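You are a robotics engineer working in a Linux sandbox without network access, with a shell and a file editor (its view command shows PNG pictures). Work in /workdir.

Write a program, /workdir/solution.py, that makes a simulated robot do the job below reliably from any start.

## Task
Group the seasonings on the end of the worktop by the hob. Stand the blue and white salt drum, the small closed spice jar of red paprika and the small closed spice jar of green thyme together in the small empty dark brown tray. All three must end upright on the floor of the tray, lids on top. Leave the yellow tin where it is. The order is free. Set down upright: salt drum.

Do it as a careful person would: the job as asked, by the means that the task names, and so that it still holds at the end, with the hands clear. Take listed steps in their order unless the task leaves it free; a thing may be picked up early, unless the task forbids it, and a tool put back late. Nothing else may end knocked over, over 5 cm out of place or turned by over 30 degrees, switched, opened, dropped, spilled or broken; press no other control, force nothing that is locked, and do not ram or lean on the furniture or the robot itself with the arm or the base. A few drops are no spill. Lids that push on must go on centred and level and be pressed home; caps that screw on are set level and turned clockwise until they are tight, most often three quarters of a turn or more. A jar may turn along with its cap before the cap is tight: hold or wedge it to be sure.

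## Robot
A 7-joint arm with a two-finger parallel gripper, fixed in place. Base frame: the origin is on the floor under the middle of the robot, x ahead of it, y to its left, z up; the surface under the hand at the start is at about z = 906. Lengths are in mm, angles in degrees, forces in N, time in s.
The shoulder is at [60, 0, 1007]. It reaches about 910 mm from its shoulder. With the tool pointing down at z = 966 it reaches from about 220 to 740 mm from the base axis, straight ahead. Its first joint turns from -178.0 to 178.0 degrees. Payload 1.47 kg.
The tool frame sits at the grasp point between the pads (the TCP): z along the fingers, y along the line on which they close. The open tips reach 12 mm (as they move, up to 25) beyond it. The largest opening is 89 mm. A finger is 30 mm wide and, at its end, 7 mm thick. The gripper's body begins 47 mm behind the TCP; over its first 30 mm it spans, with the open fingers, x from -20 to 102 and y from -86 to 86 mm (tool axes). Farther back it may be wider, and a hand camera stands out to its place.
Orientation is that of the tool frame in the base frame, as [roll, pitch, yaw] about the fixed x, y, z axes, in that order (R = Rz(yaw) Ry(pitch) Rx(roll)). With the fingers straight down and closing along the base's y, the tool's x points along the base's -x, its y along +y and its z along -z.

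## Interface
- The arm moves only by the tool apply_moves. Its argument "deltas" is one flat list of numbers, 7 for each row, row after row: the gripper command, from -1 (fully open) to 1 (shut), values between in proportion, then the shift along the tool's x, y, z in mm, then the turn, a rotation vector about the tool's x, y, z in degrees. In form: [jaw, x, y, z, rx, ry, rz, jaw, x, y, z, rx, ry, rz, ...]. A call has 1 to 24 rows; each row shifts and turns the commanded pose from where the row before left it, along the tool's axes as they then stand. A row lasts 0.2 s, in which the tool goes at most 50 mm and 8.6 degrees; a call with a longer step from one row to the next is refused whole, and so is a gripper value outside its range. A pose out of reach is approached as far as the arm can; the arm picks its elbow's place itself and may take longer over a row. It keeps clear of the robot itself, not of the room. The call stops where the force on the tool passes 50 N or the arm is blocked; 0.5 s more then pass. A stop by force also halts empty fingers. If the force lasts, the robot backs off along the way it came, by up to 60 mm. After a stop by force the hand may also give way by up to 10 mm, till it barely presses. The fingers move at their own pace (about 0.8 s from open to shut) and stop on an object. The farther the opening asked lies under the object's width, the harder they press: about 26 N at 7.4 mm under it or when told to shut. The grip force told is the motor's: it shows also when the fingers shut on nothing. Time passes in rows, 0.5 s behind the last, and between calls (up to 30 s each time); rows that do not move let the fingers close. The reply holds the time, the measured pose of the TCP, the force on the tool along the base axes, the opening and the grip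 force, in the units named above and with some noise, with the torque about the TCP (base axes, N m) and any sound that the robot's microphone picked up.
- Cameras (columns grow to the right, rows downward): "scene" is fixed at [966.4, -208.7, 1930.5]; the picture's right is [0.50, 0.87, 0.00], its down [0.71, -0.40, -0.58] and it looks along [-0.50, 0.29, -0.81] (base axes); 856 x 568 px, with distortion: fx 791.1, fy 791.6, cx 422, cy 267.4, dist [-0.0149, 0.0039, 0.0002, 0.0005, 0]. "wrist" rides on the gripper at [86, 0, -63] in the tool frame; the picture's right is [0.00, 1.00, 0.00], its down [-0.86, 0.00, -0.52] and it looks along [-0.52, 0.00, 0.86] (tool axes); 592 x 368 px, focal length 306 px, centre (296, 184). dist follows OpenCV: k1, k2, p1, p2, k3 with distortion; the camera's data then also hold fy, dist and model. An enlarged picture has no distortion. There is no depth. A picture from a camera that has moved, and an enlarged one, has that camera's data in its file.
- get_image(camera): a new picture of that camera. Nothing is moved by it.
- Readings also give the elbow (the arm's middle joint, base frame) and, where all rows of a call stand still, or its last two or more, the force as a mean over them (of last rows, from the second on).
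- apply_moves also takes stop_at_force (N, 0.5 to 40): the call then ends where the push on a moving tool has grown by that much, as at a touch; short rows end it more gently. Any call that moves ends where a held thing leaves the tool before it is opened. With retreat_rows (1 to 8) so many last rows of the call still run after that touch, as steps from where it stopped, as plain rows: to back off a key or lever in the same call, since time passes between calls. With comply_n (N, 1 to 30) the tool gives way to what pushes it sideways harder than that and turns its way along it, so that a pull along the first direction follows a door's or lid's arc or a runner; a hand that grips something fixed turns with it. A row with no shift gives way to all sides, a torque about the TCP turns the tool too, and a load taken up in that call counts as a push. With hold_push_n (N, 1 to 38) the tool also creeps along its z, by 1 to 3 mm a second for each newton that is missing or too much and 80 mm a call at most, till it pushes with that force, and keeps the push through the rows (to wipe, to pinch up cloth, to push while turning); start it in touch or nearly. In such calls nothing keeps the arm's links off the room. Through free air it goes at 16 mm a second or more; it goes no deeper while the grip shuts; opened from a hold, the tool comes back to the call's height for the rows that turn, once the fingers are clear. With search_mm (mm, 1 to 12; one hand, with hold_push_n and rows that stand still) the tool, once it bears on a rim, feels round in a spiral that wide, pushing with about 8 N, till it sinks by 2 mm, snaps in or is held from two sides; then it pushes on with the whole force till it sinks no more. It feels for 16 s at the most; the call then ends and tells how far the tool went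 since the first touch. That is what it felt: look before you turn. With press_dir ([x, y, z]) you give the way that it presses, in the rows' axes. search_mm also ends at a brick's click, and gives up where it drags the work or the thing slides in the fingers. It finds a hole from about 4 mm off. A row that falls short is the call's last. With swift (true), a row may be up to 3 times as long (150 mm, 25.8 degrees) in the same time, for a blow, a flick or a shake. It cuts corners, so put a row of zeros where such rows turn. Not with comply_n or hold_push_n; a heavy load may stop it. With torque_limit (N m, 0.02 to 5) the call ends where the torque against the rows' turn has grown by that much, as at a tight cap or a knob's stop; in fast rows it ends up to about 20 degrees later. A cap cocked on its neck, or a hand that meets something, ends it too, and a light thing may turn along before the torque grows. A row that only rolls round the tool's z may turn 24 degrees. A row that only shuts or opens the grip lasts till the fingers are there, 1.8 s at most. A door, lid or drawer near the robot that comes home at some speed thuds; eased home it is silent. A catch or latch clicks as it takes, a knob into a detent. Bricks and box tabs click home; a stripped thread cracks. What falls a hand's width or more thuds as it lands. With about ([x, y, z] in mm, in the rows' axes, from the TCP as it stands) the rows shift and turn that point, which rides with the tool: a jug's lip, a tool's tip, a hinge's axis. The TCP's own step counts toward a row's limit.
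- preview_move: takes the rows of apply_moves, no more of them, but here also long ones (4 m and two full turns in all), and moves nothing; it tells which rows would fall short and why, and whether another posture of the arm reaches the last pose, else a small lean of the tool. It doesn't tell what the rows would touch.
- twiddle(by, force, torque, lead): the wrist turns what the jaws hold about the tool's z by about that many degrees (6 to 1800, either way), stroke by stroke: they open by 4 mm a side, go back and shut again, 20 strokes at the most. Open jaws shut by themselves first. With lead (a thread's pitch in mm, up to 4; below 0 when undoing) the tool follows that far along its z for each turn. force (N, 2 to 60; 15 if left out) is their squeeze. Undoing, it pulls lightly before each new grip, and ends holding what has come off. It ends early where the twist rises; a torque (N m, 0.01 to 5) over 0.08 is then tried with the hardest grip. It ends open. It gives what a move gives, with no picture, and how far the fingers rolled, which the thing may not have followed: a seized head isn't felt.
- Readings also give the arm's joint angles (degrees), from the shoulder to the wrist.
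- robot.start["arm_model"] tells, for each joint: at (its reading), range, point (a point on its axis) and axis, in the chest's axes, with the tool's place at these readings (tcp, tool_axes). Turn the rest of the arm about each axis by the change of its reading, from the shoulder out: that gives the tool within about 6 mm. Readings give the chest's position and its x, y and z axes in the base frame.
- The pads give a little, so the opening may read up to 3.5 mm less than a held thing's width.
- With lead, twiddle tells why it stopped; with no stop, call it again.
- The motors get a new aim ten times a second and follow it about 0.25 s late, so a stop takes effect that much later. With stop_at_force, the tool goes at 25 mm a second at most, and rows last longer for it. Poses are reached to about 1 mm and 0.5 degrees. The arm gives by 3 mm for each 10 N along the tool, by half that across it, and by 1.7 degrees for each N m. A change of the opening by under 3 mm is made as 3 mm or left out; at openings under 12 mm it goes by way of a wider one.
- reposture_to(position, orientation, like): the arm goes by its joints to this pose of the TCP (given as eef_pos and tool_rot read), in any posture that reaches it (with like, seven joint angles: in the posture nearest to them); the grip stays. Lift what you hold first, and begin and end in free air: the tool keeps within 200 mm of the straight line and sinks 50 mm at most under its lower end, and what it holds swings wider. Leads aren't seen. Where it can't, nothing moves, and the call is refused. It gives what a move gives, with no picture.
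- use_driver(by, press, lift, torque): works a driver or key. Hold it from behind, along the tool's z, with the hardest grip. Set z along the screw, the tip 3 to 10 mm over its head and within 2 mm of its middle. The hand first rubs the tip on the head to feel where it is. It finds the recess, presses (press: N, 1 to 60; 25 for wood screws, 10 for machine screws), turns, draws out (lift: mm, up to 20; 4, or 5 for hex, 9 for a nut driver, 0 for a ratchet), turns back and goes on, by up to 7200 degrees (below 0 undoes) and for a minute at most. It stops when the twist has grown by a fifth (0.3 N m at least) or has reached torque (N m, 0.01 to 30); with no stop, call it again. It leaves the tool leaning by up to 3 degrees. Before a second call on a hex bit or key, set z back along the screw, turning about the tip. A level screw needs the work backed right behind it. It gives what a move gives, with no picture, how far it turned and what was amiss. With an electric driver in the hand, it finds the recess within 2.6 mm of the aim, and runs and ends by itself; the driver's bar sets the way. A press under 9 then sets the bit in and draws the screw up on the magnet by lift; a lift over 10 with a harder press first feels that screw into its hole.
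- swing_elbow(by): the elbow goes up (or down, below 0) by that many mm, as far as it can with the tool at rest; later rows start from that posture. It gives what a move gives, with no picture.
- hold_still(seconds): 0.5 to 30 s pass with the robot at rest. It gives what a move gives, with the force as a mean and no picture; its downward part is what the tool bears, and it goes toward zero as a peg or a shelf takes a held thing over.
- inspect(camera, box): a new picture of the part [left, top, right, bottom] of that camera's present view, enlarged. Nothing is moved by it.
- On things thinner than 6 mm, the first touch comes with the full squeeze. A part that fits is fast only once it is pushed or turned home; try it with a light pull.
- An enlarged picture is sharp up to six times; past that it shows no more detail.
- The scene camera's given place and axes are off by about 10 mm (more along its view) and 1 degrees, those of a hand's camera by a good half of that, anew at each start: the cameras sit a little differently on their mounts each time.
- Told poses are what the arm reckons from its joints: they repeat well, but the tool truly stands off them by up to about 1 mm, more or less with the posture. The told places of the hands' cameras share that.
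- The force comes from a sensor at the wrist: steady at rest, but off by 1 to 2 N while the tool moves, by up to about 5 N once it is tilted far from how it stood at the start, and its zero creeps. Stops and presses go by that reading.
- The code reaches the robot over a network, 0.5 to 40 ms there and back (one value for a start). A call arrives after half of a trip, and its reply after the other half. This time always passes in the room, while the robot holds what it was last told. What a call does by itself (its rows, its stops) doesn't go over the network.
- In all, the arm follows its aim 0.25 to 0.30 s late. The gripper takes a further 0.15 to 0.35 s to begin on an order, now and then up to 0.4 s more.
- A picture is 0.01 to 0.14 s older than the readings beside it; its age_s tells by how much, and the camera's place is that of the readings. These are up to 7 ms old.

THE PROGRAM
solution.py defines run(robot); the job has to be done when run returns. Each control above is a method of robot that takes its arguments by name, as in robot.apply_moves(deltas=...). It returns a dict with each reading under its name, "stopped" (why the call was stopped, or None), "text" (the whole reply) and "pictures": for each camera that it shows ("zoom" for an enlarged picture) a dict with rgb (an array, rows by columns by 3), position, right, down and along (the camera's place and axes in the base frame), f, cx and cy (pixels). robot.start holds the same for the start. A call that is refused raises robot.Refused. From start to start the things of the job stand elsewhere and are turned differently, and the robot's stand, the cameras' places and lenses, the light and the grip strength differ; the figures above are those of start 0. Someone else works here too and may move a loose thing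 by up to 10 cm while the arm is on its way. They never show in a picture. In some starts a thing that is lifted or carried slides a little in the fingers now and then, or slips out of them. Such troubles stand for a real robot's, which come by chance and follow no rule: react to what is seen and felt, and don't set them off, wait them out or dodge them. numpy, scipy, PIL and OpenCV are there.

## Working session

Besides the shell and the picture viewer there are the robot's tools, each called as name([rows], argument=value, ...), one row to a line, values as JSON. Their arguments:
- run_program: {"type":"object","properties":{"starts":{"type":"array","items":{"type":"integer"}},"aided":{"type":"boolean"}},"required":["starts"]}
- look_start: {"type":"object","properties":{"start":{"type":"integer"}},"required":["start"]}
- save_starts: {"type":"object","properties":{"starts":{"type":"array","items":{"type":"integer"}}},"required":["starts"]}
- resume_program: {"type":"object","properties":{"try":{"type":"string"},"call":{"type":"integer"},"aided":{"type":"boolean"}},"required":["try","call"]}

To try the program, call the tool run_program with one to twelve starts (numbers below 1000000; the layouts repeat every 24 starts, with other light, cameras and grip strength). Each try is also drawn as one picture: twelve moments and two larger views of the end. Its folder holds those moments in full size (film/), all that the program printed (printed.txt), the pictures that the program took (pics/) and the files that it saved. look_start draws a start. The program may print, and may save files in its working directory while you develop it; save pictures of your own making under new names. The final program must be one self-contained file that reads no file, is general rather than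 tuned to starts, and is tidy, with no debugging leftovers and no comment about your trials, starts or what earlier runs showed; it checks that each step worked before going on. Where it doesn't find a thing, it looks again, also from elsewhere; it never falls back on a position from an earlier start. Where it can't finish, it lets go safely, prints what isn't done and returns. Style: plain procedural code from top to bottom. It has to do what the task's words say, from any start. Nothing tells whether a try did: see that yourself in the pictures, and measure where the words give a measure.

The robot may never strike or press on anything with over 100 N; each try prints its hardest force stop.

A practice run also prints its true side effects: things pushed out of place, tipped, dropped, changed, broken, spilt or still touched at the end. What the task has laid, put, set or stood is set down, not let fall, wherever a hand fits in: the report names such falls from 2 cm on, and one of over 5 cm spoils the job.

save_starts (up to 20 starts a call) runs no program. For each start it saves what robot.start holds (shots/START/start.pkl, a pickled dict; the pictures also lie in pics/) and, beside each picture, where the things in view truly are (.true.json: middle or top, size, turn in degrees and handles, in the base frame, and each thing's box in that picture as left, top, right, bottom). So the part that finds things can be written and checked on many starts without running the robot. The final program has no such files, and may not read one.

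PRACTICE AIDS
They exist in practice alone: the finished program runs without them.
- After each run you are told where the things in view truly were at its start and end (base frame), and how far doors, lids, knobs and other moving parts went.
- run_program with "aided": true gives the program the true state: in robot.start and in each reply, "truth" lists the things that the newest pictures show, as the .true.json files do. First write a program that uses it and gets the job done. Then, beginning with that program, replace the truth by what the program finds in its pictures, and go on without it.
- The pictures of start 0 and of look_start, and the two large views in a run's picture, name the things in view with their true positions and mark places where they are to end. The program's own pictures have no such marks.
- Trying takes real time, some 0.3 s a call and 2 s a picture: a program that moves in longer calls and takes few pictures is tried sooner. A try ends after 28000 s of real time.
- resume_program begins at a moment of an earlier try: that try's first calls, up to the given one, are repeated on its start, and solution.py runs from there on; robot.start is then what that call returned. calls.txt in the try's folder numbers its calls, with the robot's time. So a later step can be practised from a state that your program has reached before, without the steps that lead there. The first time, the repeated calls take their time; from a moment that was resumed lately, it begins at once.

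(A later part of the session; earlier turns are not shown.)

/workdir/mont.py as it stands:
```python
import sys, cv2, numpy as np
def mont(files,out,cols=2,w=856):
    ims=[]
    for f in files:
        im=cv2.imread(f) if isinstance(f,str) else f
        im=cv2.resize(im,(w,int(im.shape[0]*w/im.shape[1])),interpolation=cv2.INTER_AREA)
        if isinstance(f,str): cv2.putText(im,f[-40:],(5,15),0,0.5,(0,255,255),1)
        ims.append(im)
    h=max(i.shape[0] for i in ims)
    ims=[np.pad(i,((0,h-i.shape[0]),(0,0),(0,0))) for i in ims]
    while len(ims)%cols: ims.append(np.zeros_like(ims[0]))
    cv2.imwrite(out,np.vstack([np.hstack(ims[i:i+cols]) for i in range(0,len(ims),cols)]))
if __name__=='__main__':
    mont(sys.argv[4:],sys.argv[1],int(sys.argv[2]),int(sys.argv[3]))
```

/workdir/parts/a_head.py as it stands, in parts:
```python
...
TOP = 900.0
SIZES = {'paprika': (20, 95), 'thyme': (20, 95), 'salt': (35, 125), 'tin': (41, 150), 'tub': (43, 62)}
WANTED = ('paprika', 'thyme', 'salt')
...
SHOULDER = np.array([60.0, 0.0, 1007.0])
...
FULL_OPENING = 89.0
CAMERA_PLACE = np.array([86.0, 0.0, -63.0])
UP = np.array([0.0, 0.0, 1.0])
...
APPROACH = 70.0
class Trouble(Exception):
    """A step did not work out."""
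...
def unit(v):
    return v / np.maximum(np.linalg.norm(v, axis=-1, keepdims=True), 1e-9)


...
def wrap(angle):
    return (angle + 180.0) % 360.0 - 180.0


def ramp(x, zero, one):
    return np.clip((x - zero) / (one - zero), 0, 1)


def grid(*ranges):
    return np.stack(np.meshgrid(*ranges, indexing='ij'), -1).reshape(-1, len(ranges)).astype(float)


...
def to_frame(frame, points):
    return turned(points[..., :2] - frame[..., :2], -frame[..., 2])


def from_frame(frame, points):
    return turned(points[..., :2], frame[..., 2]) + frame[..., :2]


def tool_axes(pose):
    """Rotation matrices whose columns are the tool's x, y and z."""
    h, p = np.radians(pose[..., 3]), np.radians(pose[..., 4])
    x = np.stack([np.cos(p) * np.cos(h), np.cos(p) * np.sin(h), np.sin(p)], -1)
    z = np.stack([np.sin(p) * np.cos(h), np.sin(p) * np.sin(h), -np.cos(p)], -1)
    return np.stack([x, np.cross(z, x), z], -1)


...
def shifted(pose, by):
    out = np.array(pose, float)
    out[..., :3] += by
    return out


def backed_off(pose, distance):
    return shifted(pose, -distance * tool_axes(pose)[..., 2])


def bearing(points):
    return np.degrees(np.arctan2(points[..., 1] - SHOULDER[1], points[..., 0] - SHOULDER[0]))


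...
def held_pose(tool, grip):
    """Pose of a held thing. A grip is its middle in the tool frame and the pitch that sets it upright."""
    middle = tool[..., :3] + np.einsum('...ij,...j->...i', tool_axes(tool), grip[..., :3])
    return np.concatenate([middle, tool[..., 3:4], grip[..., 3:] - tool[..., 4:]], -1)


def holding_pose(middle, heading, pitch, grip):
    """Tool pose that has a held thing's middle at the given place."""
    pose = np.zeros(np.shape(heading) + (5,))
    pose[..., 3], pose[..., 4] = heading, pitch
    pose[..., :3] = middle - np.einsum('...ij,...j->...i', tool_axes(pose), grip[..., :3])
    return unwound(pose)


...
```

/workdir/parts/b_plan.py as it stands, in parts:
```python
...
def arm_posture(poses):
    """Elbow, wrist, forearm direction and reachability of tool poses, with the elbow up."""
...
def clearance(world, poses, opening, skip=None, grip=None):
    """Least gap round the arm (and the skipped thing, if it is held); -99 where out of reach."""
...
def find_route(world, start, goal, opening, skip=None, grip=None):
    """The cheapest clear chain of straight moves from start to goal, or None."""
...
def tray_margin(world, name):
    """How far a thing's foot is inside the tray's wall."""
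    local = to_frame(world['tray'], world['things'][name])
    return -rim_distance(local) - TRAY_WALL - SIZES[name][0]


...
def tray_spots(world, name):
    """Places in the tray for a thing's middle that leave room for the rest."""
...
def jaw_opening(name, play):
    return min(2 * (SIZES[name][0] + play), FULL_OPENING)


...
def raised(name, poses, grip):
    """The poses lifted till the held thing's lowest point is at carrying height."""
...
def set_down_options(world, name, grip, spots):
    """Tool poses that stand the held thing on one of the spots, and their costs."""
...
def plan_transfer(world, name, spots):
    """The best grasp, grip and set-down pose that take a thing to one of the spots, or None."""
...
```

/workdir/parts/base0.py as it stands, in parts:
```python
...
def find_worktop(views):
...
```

```bash
cd /workdir; cat > parts/c_move.py <<'E'
# ---------------------------------------------------------------- moving

def take_reading(world, reply):
    """Note the measured state of the arm."""
    axes = Rotation.from_euler('xyz', reply['tool_rot'], degrees=True).as_matrix()
    heading = np.degrees(np.arctan2(axes[0, 1], -axes[1, 1]))
    heading = world['pose'][3] + wrap(heading - world['pose'][3])
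    pitch = np.degrees(np.arctan2(axes[2, 0], -axes[2, 2]))
    world.update(pose=np.r_[reply['eef_pos'], heading, pitch], axes=axes, reading=reply)


def run_rows(robot, world, poses, **guard):
    """Send the tool through the poses, one in each row; returns why it stopped, or None."""
    place, axes = world['pose'][:3], world['axes']
    rows = []
    for pose in poses:
        turn = Rotation.from_matrix(axes.T @ tool_axes(pose)).as_rotvec(degrees=True)
        rows += [world['jaw'], *(axes.T @ (pose[:3] - place)), *turn]
        place, axes = pose[:3], tool_axes(pose)
    reply = robot.apply_moves(deltas=[float(value) for value in rows], **guard)
    world['pose'] = np.array(poses[-1])
    take_reading(world, reply)
    return reply['stopped']


def move(robot, world, goal, step=28.0, **guard):
    """Move in a straight line with a soft start and end, and check the arrival."""
    start = world['pose']
    count = max(np.linalg.norm(goal[:3] - start[:3]) / step, np.linalg.norm(goal[3:] - start[3:]) / 5)
    stops = np.linspace(start, goal, int(count / 21) + 2)
    rows = int(count / (len(stops) - 1)) + 2
    share = np.linspace(0, 1, rows + 1)[1:, None]
    for a, b in zip(stops, stops[1:]):
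        stopped = run_rows(robot, world, [*(a + (b - a) * share ** 2 * (3 - 2 * share)), b], **guard)
        if stopped:
            raise Trouble(f'a move was stopped: {stopped}')
    miss = world['pose'] - goal
    if np.linalg.norm(miss[:3]) > 10 or np.abs(miss[3:]).max() > 4:
        raise Trouble('a move fell short')


def settle(robot, world, goal):
    """Take out what is left of the error in the tool's place."""
    if np.linalg.norm(world['pose'][:3] - goal[:3]) > 0.9:
        move(robot, world, goal, 10.0)


def set_jaws(robot, world, opening):
    world['jaw'] = float(np.clip(1 - 2 * opening / FULL_OPENING, -1, 1))
    take_reading(world, robot.apply_moves(deltas=[world['jaw'], 0, 0, 0, 0, 0, 0]))


def raise_elbow(robot, world):
    """Bring the elbow back on top, where the plans expect it."""
    sunk = arm_posture(world['pose'])[0][2] - world['reading']['elbow'][2]
    if sunk > 10:
        take_reading(world, robot.swing_elbow(by=float(sunk)))


def travel(robot, world, goal):
    """Take the hand to a pose along a clear route."""
    name, grip = world['held'], world['grip']
    route = find_route(world, world['pose'], goal, world['reading']['width'], name, grip)
    if route is None:
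        raise Trouble('there is no clear way for the hand')
    for pose in route:
        if np.abs(pose - world['pose']).max() > 1.5:
            move(robot, world, pose, 20.0 if name else 30.0)
            raise_elbow(robot, world)
    settle(robot, world, goal)


def rise_from_start(robot, world):
    """Lift the hand over everything on the worktop and bring the wrist away from its limit."""
    pose = world['pose'].copy()
    pose[2] = max(pose[2], TOP + 325)
    move(robot, world, pose)
    spin = wrap(pose[3] - bearing(pose) + world['reading']['joint angles'][6]) - world['reading']['joint angles'][6]
    world['pose'][3] = bearing(pose) + spin
    out = pose[:2] - SHOULDER[:2]
    pose[:2] = SHOULDER[:2] + unit(out) * np.clip(np.linalg.norm(out), 300, 480)
    pose[3] = bearing(pose) + np.clip(spin, -140, 140)
    move(robot, world, pose)
    raise_elbow(robot, world)


E
cat > parts/aided.py <<'E'
import pickle
LOG=[]
class Rec:
    def __init__(s,r): s.r=r; s.start=r.start; s.Refused=r.Refused; LOG.append(('start',{},r.start))
    def __getattr__(s,n):
        def f(**k):
            o=getattr(s.r,n)(**k); LOG.append((n,k,o))
            if o.get('stopped'): print('   STOP',n,o['stopped'],o['t'],o['eef_pos'],o['ft_force'],o['width'])
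            return o
        return f
NAMES={'blue salt drum':'salt','paprika spice jar':'paprika','thyme spice jar':'thyme','yellow chicory tin':'tin','white coarse salt tub':'tub'}
def use_truth(world,tr):
    if isinstance(tr,dict): tr=tr.get('things',tr)
    for t in tr:
        if t['name'] in NAMES:
            n=NAMES[t['name']]; new=np.r_[t['centre'],0,0]
            if n!=world['held']:
                if n in world['things'] and np.linalg.norm(new[:3]-world['things'][n][:3])>4: print('   MOVED',n,world['things'][n],t,world['reading']['t'])
                world['things'][n]=new
            else:
                print('   held',n,(world['axes'].T@(new[:3]-world['pose'][:3])).round(1),t['tilt'],world['grip'].round(1),world['reading']['ft_force'],world['reading']['width'],world['reading']['t'])
                world['grip'][:3]=world['axes'].T@(new[:3]-world['pose'][:3])
        if t['name']=='condiment tray' and 'centre' in t:
            new=np.r_[t['centre'][:2],t['yaw']+90]
            if world['tray'] is not None and np.abs(new-world['tray']).max()>3: print('   MOVED tray',world['tray'],new,world['reading']['t'])
            world['tray']=new
def look(robot,world,tag):
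    r=robot.get_image(camera='wrist'); use_truth(world,r['truth'])
    LOG.append(('look',tag,{'pose':world['pose'].copy(),'held':world['held'],'axes':world['axes'],'width':world['reading']['width'],'worktop':world['worktop']}))
def run(robot):
    robot=Rec(robot)
    try: go(robot)
    finally: pickle.dump(LOG,open('log.pkl','wb'))
def camera_of(poses):
    A=tool_axes(poses); s,c=0.518,0.855
    return poses[:,:3]+A@CAMERA_PLACE, A@np.array([[0,1,0],[-c,0,-s],[-s,0,c]]).T
def best_view(world,spots,earlier):
    g=grid(np.arange(60,420,60),(40,120,200,280),(1150,1220),np.arange(-150,151,30),(0,20,40))
    g[:,:2]=from_frame(world['worktop'],g); g[:,3]+=bearing(g)
    g=g[clearance(world,g,89)>35]
    def sees(poses):
        c,A=camera_of(poses); d=spots-c[:,None]; l=d@A
        x,y=l[...,0]/l[...,2],l[...,1]/l[...,2]
        return (l[...,2]>0)&(np.abs(x)<0.88)&(np.abs(y)<0.52)&((y<0.18)|(np.abs(x)<0.35)),unit(d)
    s,d=sees(g); nov=np.ones(s.shape); hd=np.ones(len(g))
    for e in earlier:
        s0,d0=sees(e[None]); nov=np.minimum(nov,np.where(s0,0.7*ramp(np.linalg.norm(d-d0,axis=-1),0,0.6),1))
        hd=np.minimum(hd,ramp(np.abs(wrap(g[:,3]-e[3])),-60,70))
    gain=(s*nov).mean(1)*hd-0.0004*np.abs(g[:,3]-world['pose'][3])
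    i=gain.argmax(); print('view',to_frame(world['worktop'],g[i]).round(),g[i].round(),round(g[i,3]-bearing(g[i])),s[i].mean().round(2))
    return g[i]
def go(robot):
    (sc,a,o),_=find_worktop([robot.start['pictures']['scene']])
    world={'worktop':np.r_[o,a],'things':{},'tray':None,'placed':set(),'held':None,'grip':None,'jaw':-1.0,'pose':np.zeros(5)}
    take_reading(world,robot.start)
    rise_from_start(robot,world); print(world['reading']['joint angles'])
    g=grid(np.arange(40,620,40),np.arange(20,360,40),(910,1010)); g[:,:2]=from_frame(world['worktop'],g)
    earlier=[]
    for i in range(4):
        v=best_view(world,g,earlier); travel(robot,world,v); earlier.append(v); look(robot,world,'survey')
    use_truth(world,robot.get_image(camera='scene')['truth'])
    for name in WANTED:
        for k in range(3):
            plan=plan_transfer(world,name,tray_spots(world,name))
            before=world['things'][name].copy()
            print(name,plan,world['reading']['t'])
            set_jaws(robot,world,jaw_opening(name,11))
            travel(robot,world,backed_off(plan['grasp'],APPROACH)); look(robot,world,'hover '+name)
            if np.linalg.norm(before-world['things'][name])<2: break
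        move(robot,world,plan['grasp'],12,stop_at_force=6); settle(robot,world,plan['grasp']); look(robot,world,'around '+name)
        set_jaws(robot,world,2*SIZES[name][0]-12); print('grip',world['reading']['width'],world['reading']['grip_force'],world['reading']['ft_force'],world['reading']['t'])
        world['held']=name; world['grip']=plan['grip'].copy()
        move(robot,world,raised(name,plan['grasp'],world['grip']),10); look(robot,world,'lifted '+name)
        for k in range(3):
            poses,costs=set_down_options(world,name,world['grip'],tray_spots(world,name))
            place=poses[(costs+0.02*np.abs(poses[:,3]-world['pose'][3])+0.05*np.linalg.norm(poses[:,:2]-plan['place'][:2],axis=1)).argmin()]
            before=world['tray'].copy()
            travel(robot,world,raised(name,place,world['grip'])); look(robot,world,'over '+name)
            if np.abs(before-world['tray']).max()<2: break
        place=holding_pose(held_pose(place,world['grip'])[:3]*[1,1,0]+[0,0,TOP+4+SIZES[name][1]/2],place[3],place[4],world['grip'])
        move(robot,world,shifted(place,12*UP),10)
        st=run_rows(robot,world,np.linspace(shifted(place,10*UP),shifted(place,-8*UP),13),stop_at_force=3)
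        print('touch',st,(world['pose']-place).round(1),world['reading']['ft_force'],world['reading']['text'][-300:])
        look(robot,world,'down '+name)
        set_jaws(robot,world,jaw_opening(name,7)); world['things'][name]=held_pose(world['pose'],world['grip']); world['held']=world['grip']=None
        move(robot,world,backed_off(place,APPROACH),15); look(robot,world,'left '+name)
        world['placed'].add(name); print('margin',tray_margin(world,name),world['reading']['joint angles'])
    set_jaws(robot,world,89)
    g=np.array([world['things'][n][:3]+[0,0,z] for n in WANTED for z in(-40,50)]); earlier=[]
    for i in range(2):
        v=best_view(world,g,earlier); travel(robot,world,v); earlier.append(v); look(robot,world,'final')
    robot.get_image(camera='scene')
E
sed -n '/^def rot2/,$p' parts/base0.py > parts/reg0.py
cat parts/a_head.py parts/b_plan.py parts/c_move.py parts/reg0.py parts/aided.py > solution.py; python3 -c "
import pickle
L=pickle.load(open('runs/003_start2/log.pkl','rb'))
print(L[3][0],L[3][2]['truth'])" | cut -c1-600
```

```text
get_image [{'name': 'blue salt drum', 'centre': [699.0, 262.0, 962.0], 'size': [70.0, 70.0, 125.0], 'yaw': 53.0, 'tilt': 0, 'foot_top_z': [900.0, 1025.0]}, {'name': 'condiment tray', 'top': [515.0, 36.0, 904.0], 'size': [104.0, 144.0], 'yaw': -174.0}, {'name': 'paprika spice jar', 'centre': [681.0, 76.0, 947.0], 'size': [40.0, 40.0, 95.0], 'yaw': -45.0, 'tilt': 0, 'foot_top_z': [900.0, 995.0]}, {'name': 'thyme spice jar', 'centre': [436.0, 189.0, 947.0], 'size': [40.0, 40.0, 95.0], 'yaw': -46.0, 'tilt': 0, 'foot_top_z': [900.0, 995.0]}, {'name': 'condiment tray', 'centre': [515.0, 36.0, 912.0]
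```

run_program(starts=[0,6,8], aided=true)

```text
start 0: the program ran to its end; ended at 138 s after 79 calls; force stops 0; side effects: none; picture: runs/004_start0/film.png
truly, at the start (base frame, mm): blue salt drum middle [612.0, 47.0, 962.0], turned 165.0 degrees; condiment tray top [476.0, 141.0, 904.0], turned -154.0 degrees; paprika spice jar middle [544.0, -37.0, 947.0], turned -45.0 degrees; thyme spice jar middle [631.0, 203.0, 947.0], turned -50.0 degrees; moka pot lid middle [279.0, 364.0, 1122.0], turned to -0.0 degrees (shut 0.0, open 100.0); moka pot top middle [295.0, 348.0, 1068.0], turned -45.0 degrees; moka pot boiler middle [279.0, 364.0, 980.0], turned -45.0 degrees; back right ring knob middle [460.0, 339.0, 922.0], turned to 0.0 degrees (shut 0.0, open 160.0); front left ring knob middle [403.0, 283.0, 922.0], turned to 0.0 degrees (shut 0.0, open 160.0); back left ring knob middle [516.0, 396.0, 922.0], turned to 0.0 degrees (shut 0.0, open 160.0); front right ring knob middle [346.0, 226.0, 922.0], turned to 0.0 degrees (shut 0.0, open 160.0); hob spark button middle [571.0, 450.0, 907.0], slid to -0.0 (shut 0.0, open 2.0); condiment tray middle [476.0, 141.0, 912.0], turned -154.0 degrees; white coarse salt tub middle [711.0, 463.0, 931.0], turned 55.0 degrees
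truly, at the end (base frame, mm): blue salt drum middle [464.0, 161.0, 966.0], turned 160.0 degrees; paprika spice jar middle [474.0, 90.0, 951.0], turned -45.0 degrees; thyme spice jar middle [515.0, 115.0, 951.0], turned -49.0 degrees; back right ring knob middle [460.0, 339.0, 922.0], turned to 0.0 degrees (shut 0.0, open 160.0); front left ring knob middle [403.0, 283.0, 922.0], turned to 0.0 degrees (shut 0.0, open 160.0); back left ring knob middle [516.0, 396.0, 922.0], turned to 0.0 degrees (shut 0.0, open 160.0); condiment tray middle [476.0, 141.0, 912.0], turned -154.0 degrees; moka pot top middle [295.0, 348.0, 1068.0], turned -45.0 degrees; front right ring knob middle [346.0, 226.0, 922.0], turned to 0.0 degrees (shut 0.0, open 160.0); yellow chicory tin middle [767.0, 139.0, 975.0], turned -95.0 degrees; hob spark button middle [571.0, 450.0, 907.0], slid to -0.0 (shut 0.0, open 2.0); moka pot boiler middle [279.0, 364.0, 980.0], turned -45.0 degrees; candle drawer middle [574.0, 142.0, 779.0], slid to 0.0 (shut 0.0, open 384.0)
truly, parts that move: moka pot lid turns from 0 (shut) to 100 (open) degrees: -0 at the start, -0 to -0 on the way, -0 at the end; back right ring knob turns from 0 (shut) to 160 (open) degrees: 0 at the start, 0 to 0 on the way, 0 at the end; front left ring knob turns from 0 (shut) to 160 (open) degrees: 0 at the start, 0 to 0 on the way, 0 at the end; back left ring knob turns from 0 (shut) to 160 (open) degrees: 0 at the start, 0 to 0 on the way, 0 at the end; front right ring knob turns from 0 (shut) to 160 (open) degrees: 0 at the start, 0 to 0 on the way, 0 at the end; hob spark button slides from 0 (shut) to 2 (open) mm: -0 at the start, -0 to -0 on the way, -0 at the end; candle drawer slides from 0 (shut) to 384 (open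) mm: 0 at the start, 0 to 0 on the way, 0 at the end
 26.4 [0.1, 0.6, 0.5] 79.5
   held thyme [ 1.  -0.  47.8] 2 [ 0.   0.  19.5  0. ] [-0.4, 0.2, -1.1] 35.5 82.1
   held thyme [ 0.9  0.7 47.9] 1 [ 1.  -0.  47.8  0. ] [0.1, 0.1, -0.8] 35.5 86.2
   STOP apply_moves stopped in row 11: the force on the tool changed by as much as was asked; the commanded pose now lies on the row's line, as far along as the tool got 90.4 [513.1, 116.2, 999.9] [-0.2, 0.5, 0.1] 35.5
touch stopped in row 11: the force on the tool changed by as much as was asked; the commanded pose now lies on the row's line, as far along as the tool got [ 0.2 -0.1  0.5  0.  -0.1] [-0.2, 0.5, 0.1] low a turn about the tool's z of: [210.0, -140.0]
chest position: [-0.1, -0.1, 1007.0]
chest axes: [[1.0, 0.0, 0.0], [0.0, 1.0, 0.0], [0.0, 0.0, 1.0]]
stopped in row 11: the force on the tool changed by as much as was asked; the commanded pose now lies on the row's line, as far along as the tool got
   held thyme [ 0.5  0.7 47.9] 2 [ 0.9  0.7 47.9  0. ] [-0.2, 0.5, 0.1] 35.5 90.4
margin 8.344682010848501 [18.4, -2.2, -4.1, 102.6, 0.0, 79.8, -35.6]
salt {'cost': np.float64(7.221294967679359), 'grip': array([ 0. ,  0. , 34.5,  0. ]), 'grasp': array([612. ,  47. , 996.5, 130. ,   0. ]), 'place': array([ 463.96344011,  160.10156747, 1001.        ,  130.        ,
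          0.        ])} 93.6
grip 68.0 25.5 [1.0, 0.8, 0.4] 110.0
   held salt [-1.  -0.1 33.8] 0 [ 0.   0.  34.5  0. ] [-0.4, 0.1, -5.5] 68.0 112.0
   held salt [-0.8  0.3 35.4] 0 [-1.  -0.1 33.8  0. ] [-0.4, -0.1, -5.5] 67.7 121.8
   STOP apply_moves stopped in row 11: the force on the tool changed by as much as was asked; the commanded pose now lies on the row's line, as far along as the tool got 126.2 [463.2, 161.3, 1001.5] [-0.2, 0.2, -4.4] 67.7
touch stopped in row 11: the force on the tool changed by as much as was asked; the commanded pose now lies on the row's line, as far along as the tool got [-0.2  0.4 -0.4  0.1  0. ] [-0.2, 0.2, -4.4] turn about the tool's z of: [280.0, -70.0]
chest position: [-0.0, -0.1, 1007.0]
chest axes: [[1.0, 0.0, -0.0001], [0.0, 1.0, 0.0], [0.0001, 0.0, 1.0]]
stopped in row 11: the force on the tool changed by as much as was asked; the commanded pose now lies on the row's line, as far along as the tool got
   held salt [-0.7  0.5 34.5] 0 [-0.8  0.3 35.4  0. ] [-0.2, 0.2, -4.4] 67.7 126.2
margin 13.76366531254773 [18.5, -9.0, 3.0, 109.4, 0.4, 79.4, -108.7]
view [ 60. 200.] [ 470.   64. 1150.  129.   20.] 120 1.0
view [240. 280.] [ 541.  247. 1150.   57.    0.] 30 1.0

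start 6: the program crashed; ended at 92 s after 51 calls; force stops 0; side effects: none; picture: runs/004_start6/film.png
truly, at the start (base frame, mm): blue salt drum middle [330.0, -738.0, 962.0], turned 174.0 degrees; condiment tray top [445.0, -357.0, 904.0], turned -168.0 degrees; paprika spice jar middle [466.0, -230.0, 947.0], turned 27.0 degrees; thyme spice jar middle [501.0, -528.0, 947.0], turned 96.0 degrees; yellow chicory tin middle [320.0, -600.0, 975.0], turned 130.0 degrees; lid middle [-70.0, -660.0, 1059.0], turned -180.0 degrees; black cutlery tray middle [0.0, -375.0, 842.0], turned -180.0 degrees; knotted bread bag middle [85.0, -630.0, 900.0], turned -180.0 degrees; table fork middle [0.0, -371.0, 826.0], turned -180.0 degrees; table fork middle [0.0, -457.0, 826.0], turned -180.0 degrees; table spoon middle [-1.0, -414.0, 828.0], turned -180.0 degrees; table spoon middle [-1.0, -328.0, 828.0], turned -180.0 degrees; table fork middle [0.0, -285.0, 826.0], turned -180.0 degrees; plum spatula middle [-151.0, -579.0, 957.0], turned -19.0 degrees; tall pasta jar middle [-70.0, -660.0, 944.0], turned -180.0 degrees; condiment tray middle [445.0, -357.0, 912.0], turned -168.0 degrees
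truly, at the end (base frame, mm): blue salt drum middle [330.0, -738.0, 962.0], turned 174.0 degrees; condiment tray top [445.0, -357.0, 904.0], turned -168.0 degrees; paprika spice jar middle [460.0, -309.0, 951.0], turned 27.0 degrees; thyme spice jar middle [413.0, -319.0, 951.0], turned 96.0 degrees; condiment tray middle [445.0, -357.0, 912.0], turned -168.0 degrees; back right ring knob middle [615.0, -415.0, 922.0], turned to 0.0 degrees (shut 0.0, open 160.0); yellow chicory tin middle [320.0, -600.0, 975.0], turned 130.0 degrees; back left ring knob middle [615.0, -495.0, 922.0], turned to 0.0 degrees (shut 0.0, open 160.0); hob spark button middle [615.0, -572.0, 907.0], slid to -0.0 (shut 0.0, open 2.0); white coarse salt tub middle [525.0, -680.0, 931.0], turned -80.0 degrees
truly, parts that move: front left ring knob turns from 0 (shut) to 160 (open) degrees: 0 at the start, 0 to 0 on the way, 0 at the end; back right ring knob turns from 0 (shut) to 160 (open) degrees: 0 at the start, 0 to 0 on the way, 0 at the end; back left ring knob turns from 0 (shut) to 160 (open) degrees: 0 at the start, 0 to 0 on the way, 0 at the end; hob spark button slides from 0 (shut) to 2 (open) mm: -0 at the start, -0 to -0 on the way, -0 at the end; front right ring knob turns from 0 (shut) to 160 (open) degrees: 0 at the start, 0 to 0 on the way, 0 at the end
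s the tool got [ 0.4  0.   0.3 -0.1  0.1] [-0.1, 0.0, 0.4] llow a turn about the tool's z of: [120.0, -230.0]
chest position: [0.1, -0.1, 1007.0]
chest axes: [[1.0, 0.0, 0.0], [0.0, 1.0, 0.0], [0.0, 0.0, 1.0]]
stopped in row 11: the force on the tool changed by as much as was asked; the commanded pose now lies on the row's line, as far along as the tool got
   held paprika [-0.2  0.1 18.3] 0 [-0.6 -0.4 18.5  0. ] [-0.1, 0.0, 0.4] 39.6 56.9
margin 7.34802482974046 [-48.8, 5.1, 11.6, 99.0, -1.0, 76.0, 53.1]
thyme {'cost': np.float64(17.15627625466452), 'grip': array([-4.05427797,  0.        , 19.07387821, 12.        ]), 'grasp': array([ 5.01000000e+02, -5.28000000e+02,  9.66500000e+02,  7.10542736e-15,
        1.20000000e+01]), 'place': array([ 4.12809794e+02, -3.19232872e+02,  9.71000000e+02, -1.42108547e-14,
        1.20000000e+01])} 60.0
grip 39.6 24.8 [-0.4, 0.4, 0.4] 74.2
   held thyme [-3.   0.1 19.1] 0 [-4.1  0.  19.1 12. ] [-0.5, 0.2, -1.5] 39.6 76.1
   held thyme [-3.4  0.1 18.8] 0 [-3.   0.1 19.1 12. ] [-0.4, 0.0, -1.4] 39.6 83.0
   STOP apply_moves stopped in row 10: the force on the tool changed by as much as was asked; the commanded pose now lies on the row's line, as far along as the tool got 87.2 [412.3, -319.3, 971.0] [-0.5, 0.1, 0.0] 39.6
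touch stopped in row 10: the force on the tool changed by as much as was asked; the commanded pose now lies on the row's line, as far along as the tool got [ 0.5 -0.2  0.4  0.4 -0.1] [-0.5, 0.1, 0.0] llow a turn about the tool's z of: [230.0, -120.0]
chest position: [0.1, -0.1, 1007.0]
chest axes: [[1.0, 0.0, 0.0], [0.0, 1.0, 0.0], [0.0, 0.0, 1.0]]
stopped in row 10: the force on the tool changed by as much as was asked; the commanded pose now lies on the row's line, as far along as the tool got
   held thyme [-3.4 -0.3 19.7] 0 [-3.4  0.1 18.8 12. ] [-0.5, 0.1, 0.0] 39.6 87.2
margin 8.17721706594709 [-68.6, -10.3, 19.4, 117.9, 14.2, 64.4, -54.6]
salt None 90.5
Traceback (most recent call last):
  File "solution.py", line 588, in run
    try: go(robot)
         ~~^^^^^^^
  File "solution.py", line 624, in go
    travel(robot,world,backed_off(plan['grasp'],APPROACH)); look(robot,world,'hover '+name)
                                  ~~~~^^^^^^^^^
TypeError: 'NoneType' object is not subscriptable

start 8: the program ran to its end; ended at 128 s after 79 calls; force stops 0; side effects: none; picture: runs/004_start8/film.png
truly, at the start (base frame, mm): blue salt drum middle [645.0, 120.0, 962.0], turned 63.0 degrees; condiment tray top [423.0, 183.0, 904.0], turned -45.0 degrees; paprika spice jar middle [474.0, 86.0, 947.0], turned 135.0 degrees; thyme spice jar middle [522.0, 338.0, 947.0], turned -135.0 degrees; condiment tray middle [423.0, 183.0, 912.0], turned -45.0 degrees; front right ring knob middle [346.0, 297.0, 922.0], turned to 0.0 degrees (shut 0.0, open 160.0)
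truly, at the end (base frame, mm): blue salt drum middle [441.0, 200.0, 966.0], turned 13.0 degrees; condiment tray top [423.0, 183.0, 904.0], turned -45.0 degrees; paprika spice jar middle [410.0, 135.0, 951.0], turned 134.0 degrees; thyme spice jar middle [376.0, 169.0, 951.0], turned -139.0 degrees; yellow chicory tin middle [699.0, 232.0, 975.0], turned -95.0 degrees; condiment tray middle [423.0, 183.0, 912.0], turned -45.0 degrees; front left ring knob middle [403.0, 354.0, 922.0], turned to 0.0 degrees (shut 0.0, open 160.0); front right ring knob middle [346.0, 297.0, 922.0], turned to 0.0 degrees (shut 0.0, open 160.0); back right ring knob middle [460.0, 410.0, 922.0], turned to 0.0 degrees (shut 0.0, open 160.0); back left ring knob middle [516.0, 467.0, 922.0], turned to 0.0 degrees (shut 0.0, open 160.0); moka pot top middle [295.0, 419.0, 1068.0], turned -45.0 degrees; hob spark button middle [571.0, 521.0, 907.0], slid to -0.0 (shut 0.0, open 2.0)
truly, parts that move: front right ring knob turns from 0 (shut) to 160 (open) degrees: 0 at the start, 0 to 0 on the way, 0 at the end; moka pot lid turns from 0 (shut) to 100 (open) degrees: -0 at the start, -0 to -0 on the way, -0 at the end; front left ring knob turns from 0 (shut) to 160 (open) degrees: 0 at the start, 0 to 0 on the way, 0 at the end; back right ring knob turns from 0 (shut) to 160 (open) degrees: 0 at the start, 0 to 0 on the way, 0 at the end; back left ring knob turns from 0 (shut) to 160 (open) degrees: 0 at the start, 0 to 0 on the way, 0 at the end; hob spark button slides from 0 (shut) to 2 (open) mm: -0 at the start, -0 to -0 on the way, -0 at the end
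 22.8 [-0.2, -0.4, 0.4] 77.0
   held thyme [ 0.4  0.3 20.3] 0 [ 0.   0.  19.5  0. ] [-0.1, -0.6, -1.1] 39.9 79.0
   held thyme [ 0.4 -0.  21.8] 0 [ 0.4  0.3 20.3  0. ] [-0.4, -0.3, -1.0] 39.6 84.8
   STOP apply_moves stopped in row 11: the force on the tool changed by as much as was asked; the commanded pose now lies on the row's line, as far along as the tool got 89.0 [375.5, 167.7, 973.1] [0.2, 0.0, 0.6] 39.6
touch stopped in row 11: the force on the tool changed by as much as was asked; the commanded pose now lies on the row's line, as far along as the tool got [ 0.  -0.7 -0.2 -0.2  0.1] [0.2, 0.0, 0.6] llow a turn about the tool's z of: [130.0, -80.0]
chest position: [-0.1, -0.1, 1007.1]
chest axes: [[1.0, 0.0, 0.0], [0.0, 1.0, 0.0], [0.0, 0.0, 1.0]]
stopped in row 11: the force on the tool changed by as much as was asked; the commanded pose now lies on the row's line, as far along as the tool got
   held thyme [ 0.8  1.  21.1] 0 [ 0.4 -0.  21.8  0. ] [0.2, 0.0, 0.6] 39.6 89.0
margin 8.665476220843935 [1.7, -25.8, 21.4, 127.4, 9.5, 77.0, -100.8]
salt {'cost': np.float64(6.576918171627295), 'grip': array([ 0. ,  0. , 34.5,  0. ]), 'grasp': array([645. , 120. , 996.5, 110. ,   0. ]), 'place': array([ 439.70386152,  199.10514011, 1001.        ,   60.        ,
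          0.        ])} 92.1
grip 68.4 22.3 [0.6, 0.3, 0.7] 105.1
   held salt [-0.1  0.  33.9] 0 [ 0.   0.  34.5  0. ] [0.0, 0.0, -5.0] 68.4 107.0
   held salt [ 0.7 -0.4 34.8] 0 [-0.1  0.  33.9  0. ] [0.0, -0.3, -5.3] 68.4 113.0
   STOP apply_moves stopped in row 9: the force on the tool changed by as much as was asked; the commanded pose now lies on the row's line, as far along as the tool got 117.0 [440.5, 199.1, 1002.0] [0.1, -0.4, -5.2] 68.4
touch stopped in row 9: the force on the tool changed by as much as was asked; the commanded pose now lies on the row's line, as far along as the tool got [ 0.8 -0.1  0.7  0.1  0.1] [0.1, -0.4, -5.2]  turn about the tool's z of: [210.0, -140.0]
chest position: [0.0, -0.1, 1007.1]
chest axes: [[1.0, 0.0, -0.0001], [0.0, 1.0, 0.0], [0.0001, 0.0, 1.0]]
stopped in row 9: the force on the tool changed by as much as was asked; the commanded pose now lies on the row's line, as far along as the tool got
   held salt [ 1.   0.1 35. ] 0 [ 0.7 -0.4 34.8  0. ] [0.1, -0.4, -5.2] 68.4 117.0
margin 12.251262658470836 [4.8, -10.6, 20.8, 110.5, 3.6, 79.4, -35.5]
view [120. 280.] [ 438.  223. 1150.   60.    0.] 30 1.0
view [180. 120.] [ 594.  152. 1150.  -14.    0.] -30 1.0
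```

```bash
cd /workdir; ls runs parts; cut -c1-330 runs/004_start0/printed.txt | grep -v '^chest\|^stopped in' | head -50
```

```text
parts:
a_head.py
aided.py
b_plan.py
base0.py
c_move.py
exp1.py
kin0.py
reg0.py

runs:
003_start2
004_start0
004_start6
004_start8
[47.6, 10.9, 3.4, 59.7, -0.8, 109.3, -129.3]
view [180. 280.] [ 499.  205. 1220.  175.    0.] 150 0.77
view [240. 120.] [ 654.  134. 1220.  -17.   20.] -30 0.67
view [ 60. 120.] [ 527.    7. 1220. -119.    0.] -120 0.74
view [300. 280.] [ 583.  290. 1220.   59.   20.] 30 0.56
paprika {'cost': np.float64(4.022616058489496), 'grip': array([ 0. ,  0. , 19.5,  0. ]), 'grasp': array([544. , -37. , 966.5, 100. ,   0. ]), 'place': array([473.67531111,  90.86823833, 971.        , 100.        ,
         0.        ])} 36.5
grip 40.0 26.1 [-0.1, 0.2, 0.7] 52.8
   held paprika [ 0.6 -0.2 58.7] 1 [ 0.   0.  19.5  0. ] [0.0, 0.1, -0.9] 35.5 55.4
   held paprika [-0.3 -0.9 59.2] 1 [ 0.6 -0.2 58.7  0. ] [-0.1, 0.0, -1.0] 35.5 60.4
   STOP apply_moves stopped in row 10: the force on the tool changed by as much as was asked; the commanded pose now lies on the row's line, as far along as the tool got 64.5 [474.7, 90.0, 1010.8] [0.2, 0.3, 0.4] 35.5
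touch stopped in row 10: the force on the tool changed by as much as was asked; the commanded pose now lies on the row's line, as far along as the tool got [ 0.7 -0.4  0.1 -0.4 -0.1] [0.2, 0.3, 0.4] llow a turn about the tool's z of: [260.0, -90.0]
   held paprika [ 0.2 -0.7 58.8] 1 [-0.3 -0.9 59.2  0. ] [0.2, 0.3, 0.4] 35.5 64.5
margin 7.038245932320635 [17.9, -11.0, -5.0, 110.0, -1.0, 80.9, -86.8]
thyme {'cost': np.float64(16.07665298123432), 'grip': array([ 0. ,  0. , 19.5,  0. ]), 'grasp': array([631. , 203. , 966.5,  50. ,   0. ]), 'place': array([513.59503982, 117.1245693 , 971.        ,  50.        ,
         0.        ])} 67.7
grip 39.6 26.4 [0.1, 0.6, 0.5] 79.5
   held thyme [ 1.  -0.  47.8] 2 [ 0.   0.  19.5  0. ] [-0.4, 0.2, -1.1] 35.5 82.1
   held thyme [ 0.9  0.7 47.9] 1 [ 1.  -0.  47.8  0. ] [0.1, 0.1, -0.8] 35.5 86.2
   STOP apply_moves stopped in row 11: the force on the tool changed by as much as was asked; the commanded pose now lies on the row's line, as far along as the tool got 90.4 [513.1, 116.2, 999.9] [-0.2, 0.5, 0.1] 35.5
touch stopped in row 11: the force on the tool changed by as much as was asked; the commanded pose now lies on the row's line, as far along as the tool got [ 0.2 -0.1  0.5  0.  -0.1] [-0.2, 0.5, 0.1] low a turn about the tool's z of: [210.0, -140.0]
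   held thyme [ 0.5  0.7 47.9] 2 [ 0.9  0.7 47.9  0. ] [-0.2, 0.5, 0.1] 35.5 90.4
margin 8.344682010848501 [18.4, -2.2, -4.1, 102.6, 0.0, 79.8, -35.6]
salt {'cost': np.float64(7.221294967679359), 'grip': array([ 0. ,  0. , 34.5,  0. ]), 'grasp': array([612. ,  47. , 996.5, 130. ,   0. ]), 'place': array([ 463.96344011,  160.10156747, 1001.        ,  130.        ,
          0.        ])} 93.6
grip 68.0 25.5 [1.0, 0.8, 0.4] 110.0
   held salt [-1.  -0.1 33.8] 0 [ 0.   0.  34.5  0. ] [-0.4, 0.1, -5.5] 68.0 112.0
   held salt [-0.8  0.3 35.4] 0 [-1.  -0.1 33.8  0. ] [-0.4, -0.1, -5.5] 67.7 121.8
   STOP apply_moves stopped in row 11: the force on the tool changed by as much as was asked; the commanded pose now lies on the row's line, as far along as the tool got 126.2 [463.2, 161.3, 1001.5] [-0.2, 0.2, -4.4] 67.7
touch stopped in row 11: the force on the tool changed by as much as was asked; the commanded pose now lies on the row's line, as far along as the tool got [-0.2  0.4 -0.4  0.1  0. ] [-0.2, 0.2, -4.4] turn about the tool's z of: [280.0, -70.0]
   held salt [-0.7  0.5 34.5] 0 [-0.8  0.3 35.4  0. ] [-0.2, 0.2, -4.4] 67.7 126.2
margin 13.76366531254773 [18.5, -9.0, 3.0, 109.4, 0.4, 79.4, -108.7]
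view [ 60. 200.] [ 470.   64. 1150.  129.   20.] 120 1.0
view [240. 280.] [ 541.  247. 1150.   57.    0.] 30 1.0
```

View /workdir/runs/004_start0/film.png

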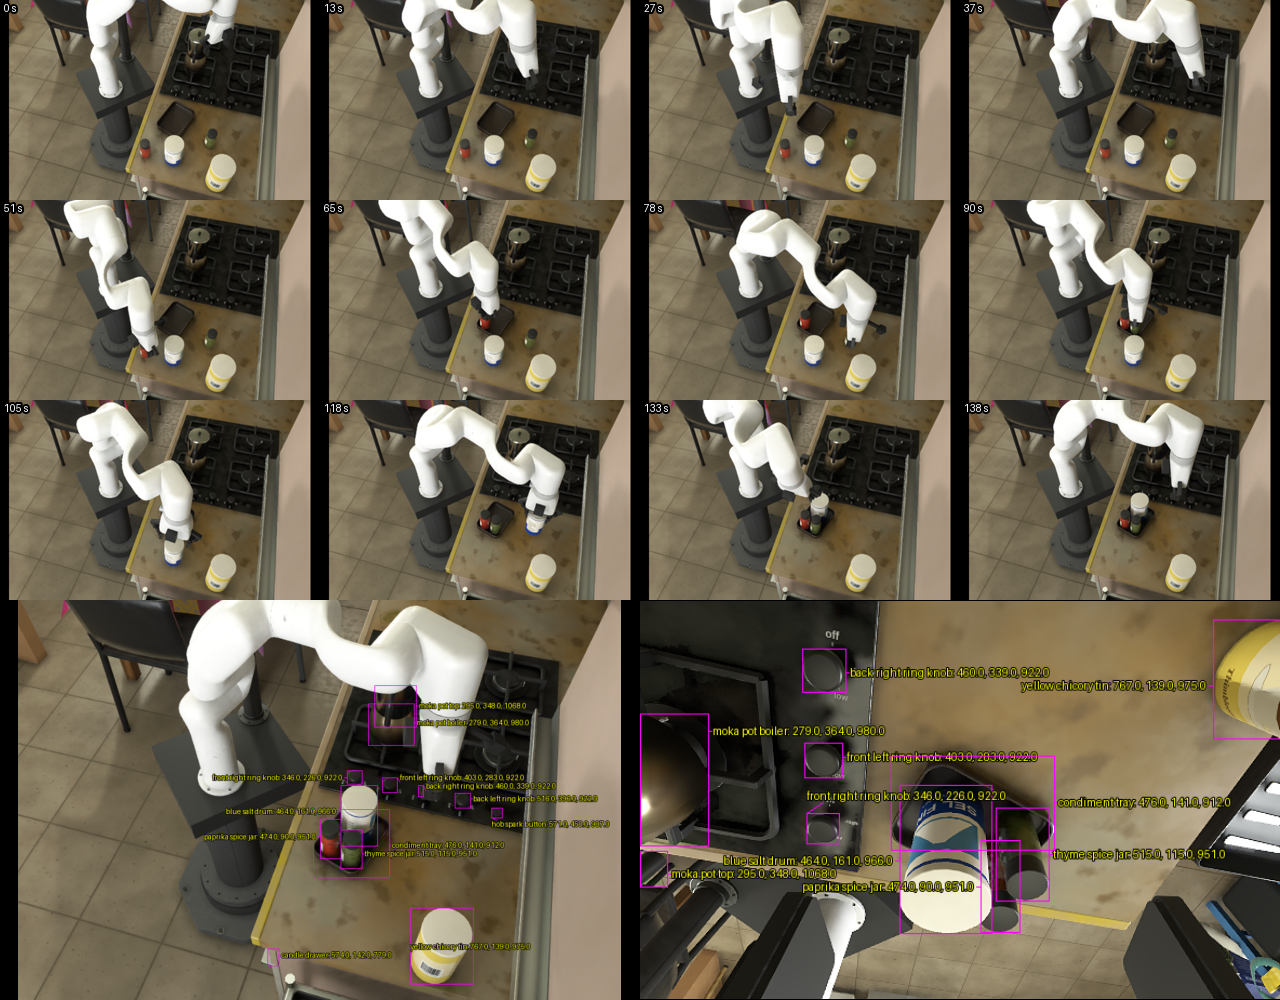

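```bash
cd /workdir; cat > showlog.py <<'E'
import pickle,cv2,sys,numpy as np
from mont import mont
def looks(run):
    L=pickle.load(open(f'runs/{run}/log.pkl','rb')); out=[]
    for i,(n,k,o) in enumerate(L):
        if n=='look': out.append((k,o,L[i-1][2]))
    return out
if __name__=='__main__':
    ims=[]
    for i,(tag,st,r) in enumerate(looks(sys.argv[1])):
        im=r['pictures']['wrist']['rgb'][...,::-1].copy(); cv2.putText(im,f'{i} {tag}',(5,20),0,.7,(0,255,255),2); ims.append(im)
    mont(ims,'tmp/a.png',5,384)
E
python3 showlog.py 004_start0; python3 -c "
import pickle
L=pickle.load(open('runs/004_start0/log.pkl','rb'))
for n,k,o in L:
    if n in('apply_moves','swing_elbow'):
        p=[t['centre']+[t['tilt']] for t in o['truth'] if 'paprika' in t['name']]
        if 45<o['t']<66: print(n,o['t'],o['eef_pos'],o['width'],o['grip_force'],o['ft_force'],p)
"
```

```text
apply_moves 46.3 [545.2, -37.7, 1036.2] 62.1 0.0 [0.0, 0.4, 0.3] [[544.0, -37.0, 947.0, 0]]
apply_moves 47.5 [544.3, -36.8, 1036.0] 62.1 0.0 [-0.3, 0.1, 0.3] [[544.0, -37.0, 947.0, 0]]
apply_moves 51.2 [543.4, -36.4, 966.7] 62.1 0.1 [0.0, 0.4, 0.4] [[544.0, -37.0, 947.0, 0]]
apply_moves 52.8 [543.3, -36.4, 966.9] 40.0 26.1 [-0.1, 0.2, 0.7] [[544.0, -37.0, 948.0, 0]]
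apply_moves 55.4 [544.4, -37.6, 1008.7] 35.5 25.7 [0.0, 0.1, -0.9] [[544.0, -37.0, 950.0, 1]]
apply_moves 58.8 [480.5, 46.0, 1048.5] 35.5 25.3 [0.0, 0.0, -0.9] [[480.0, 46.0, 989.0, 1]]
apply_moves 60.4 [473.9, 90.5, 1048.2] 35.5 25.4 [-0.1, 0.0, -1.0] [[473.0, 90.0, 989.0, 1]]
apply_moves 62.0 [474.2, 90.1, 1022.4] 35.5 25.6 [-0.1, 0.2, -0.9] [[474.0, 90.0, 963.0, 1]]
apply_moves 64.5 [474.7, 90.0, 1010.8] 35.5 25.6 [0.2, 0.3, 0.4] [[474.0, 90.0, 952.0, 1]]
apply_moves 65.7 [474.7, 90.0, 1010.8] 54.1 0.1 [-0.1, 0.2, 0.3] [[474.0, 90.0, 951.0, 0]]
```

View /workdir/tmp/a.png

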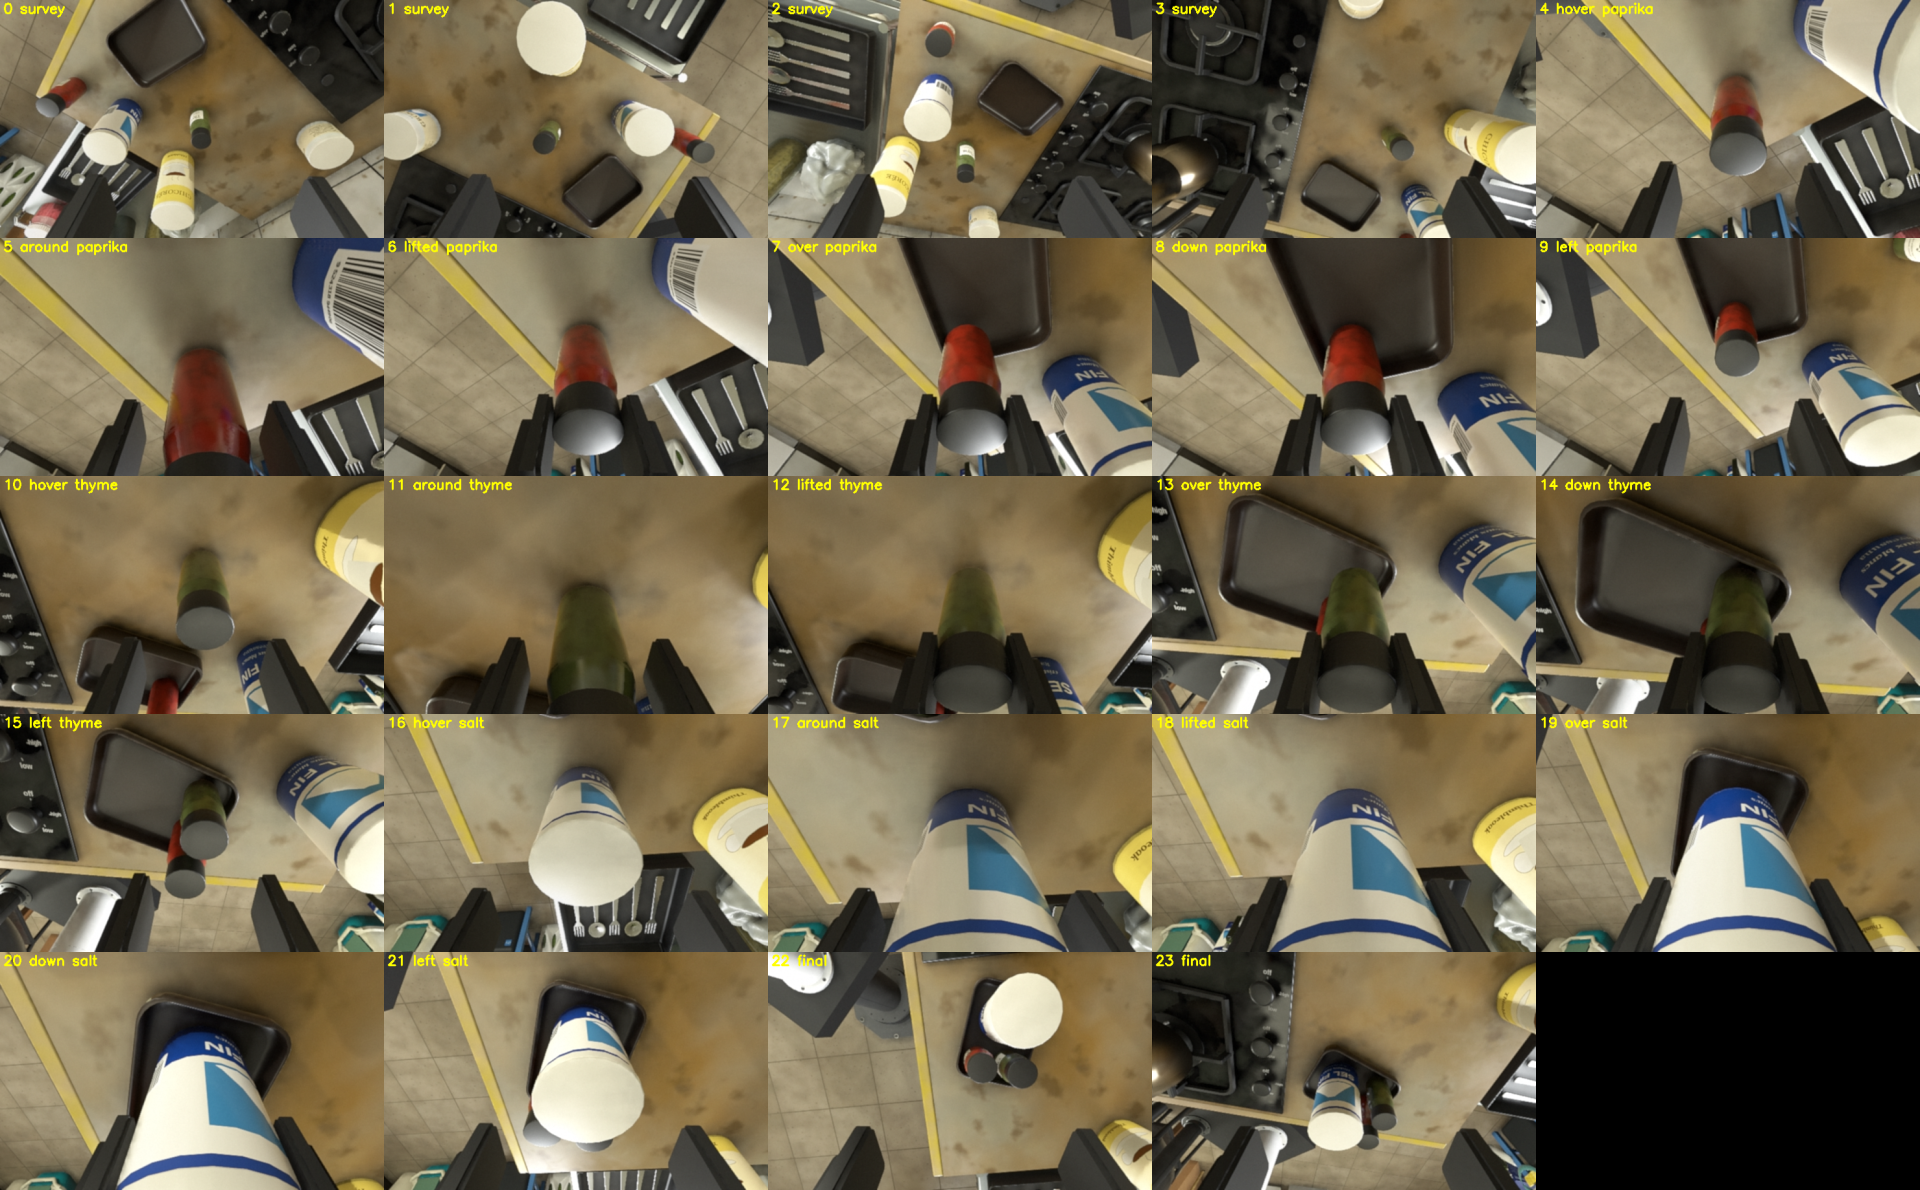

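```bash
cd /workdir; cat > parts/exp2.py <<'E'
def go(robot):
    (sc,a,o),_=find_worktop([robot.start['pictures']['scene']])
    world={'worktop':np.r_[o,a],'things':{},'tray':None,'placed':set(),'held':None,'grip':None,'jaw':-1.0,'pose':np.zeros(5)}
    take_reading(world,robot.start); use_truth(world,robot.start['truth'])
    rise_from_start(robot,world)
    for t in robot.start['truth']:
        if 'box' in t and any(k in t['name'] for k in('spice','drum','condiment')):
            b=t['box']; cx,cy=(b[0]+b[2])/2,(b[1]+b[3])/2
            robot.inspect(camera='scene',box=[int(cx-90),int(cy-60),int(cx+90),int(cy+60)])
    for u,v,z,h,p in[(-60,100,960,0,80),(-40,230,960,0,80)]:
        g=np.r_[from_frame(world['worktop'],np.array([u,v])),z+60,a+h-60,p]
        print(robot.last if 0 else '',clearance(world,g[None],89))
E
python3 - <<'E'
import cv2,numpy as np,sys
sys.path.insert(0,'/workdir')
from mont import mont
from showlog import looks
import os; os.chdir('/workdir')
L=[]
for s,b in[(16,(330,240,400,340)),(16,(110,355,190,470)),(12,(420,410,500,535)),(3,(300,325,375,425)),(16,(215,280,310,425)),(12,(360,330,520,475))]:
    im=cv2.imread(f'shots/{s}/pics/000_scene.png')[b[1]:b[3],b[0]:b[2]]
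    im=(255*(im/255.)**0.75).astype(np.uint8)
    k=min(480/im.shape[0],320/im.shape[1])
    im=cv2.resize(im,None,fx=k,fy=k,interpolation=cv2.INTER_CUBIC); L.append(np.pad(im,((0,0),(0,320-im.shape[1]),(0,0))))
mont(L,'tmp/a.png',6,320)
K=looks('004_start0')
mont([(255*(K[i][2]['pictures']['wrist']['rgb'][...,::-1]/255.)**0.75).astype('u1') for i in (6,15)],'tmp/b.png',2,960)
cv2.imwrite('tmp/a.png',np.vstack([cv2.imread('tmp/a.png'),cv2.imread('tmp/b.png')]))
E
```

```text
(no output)
```

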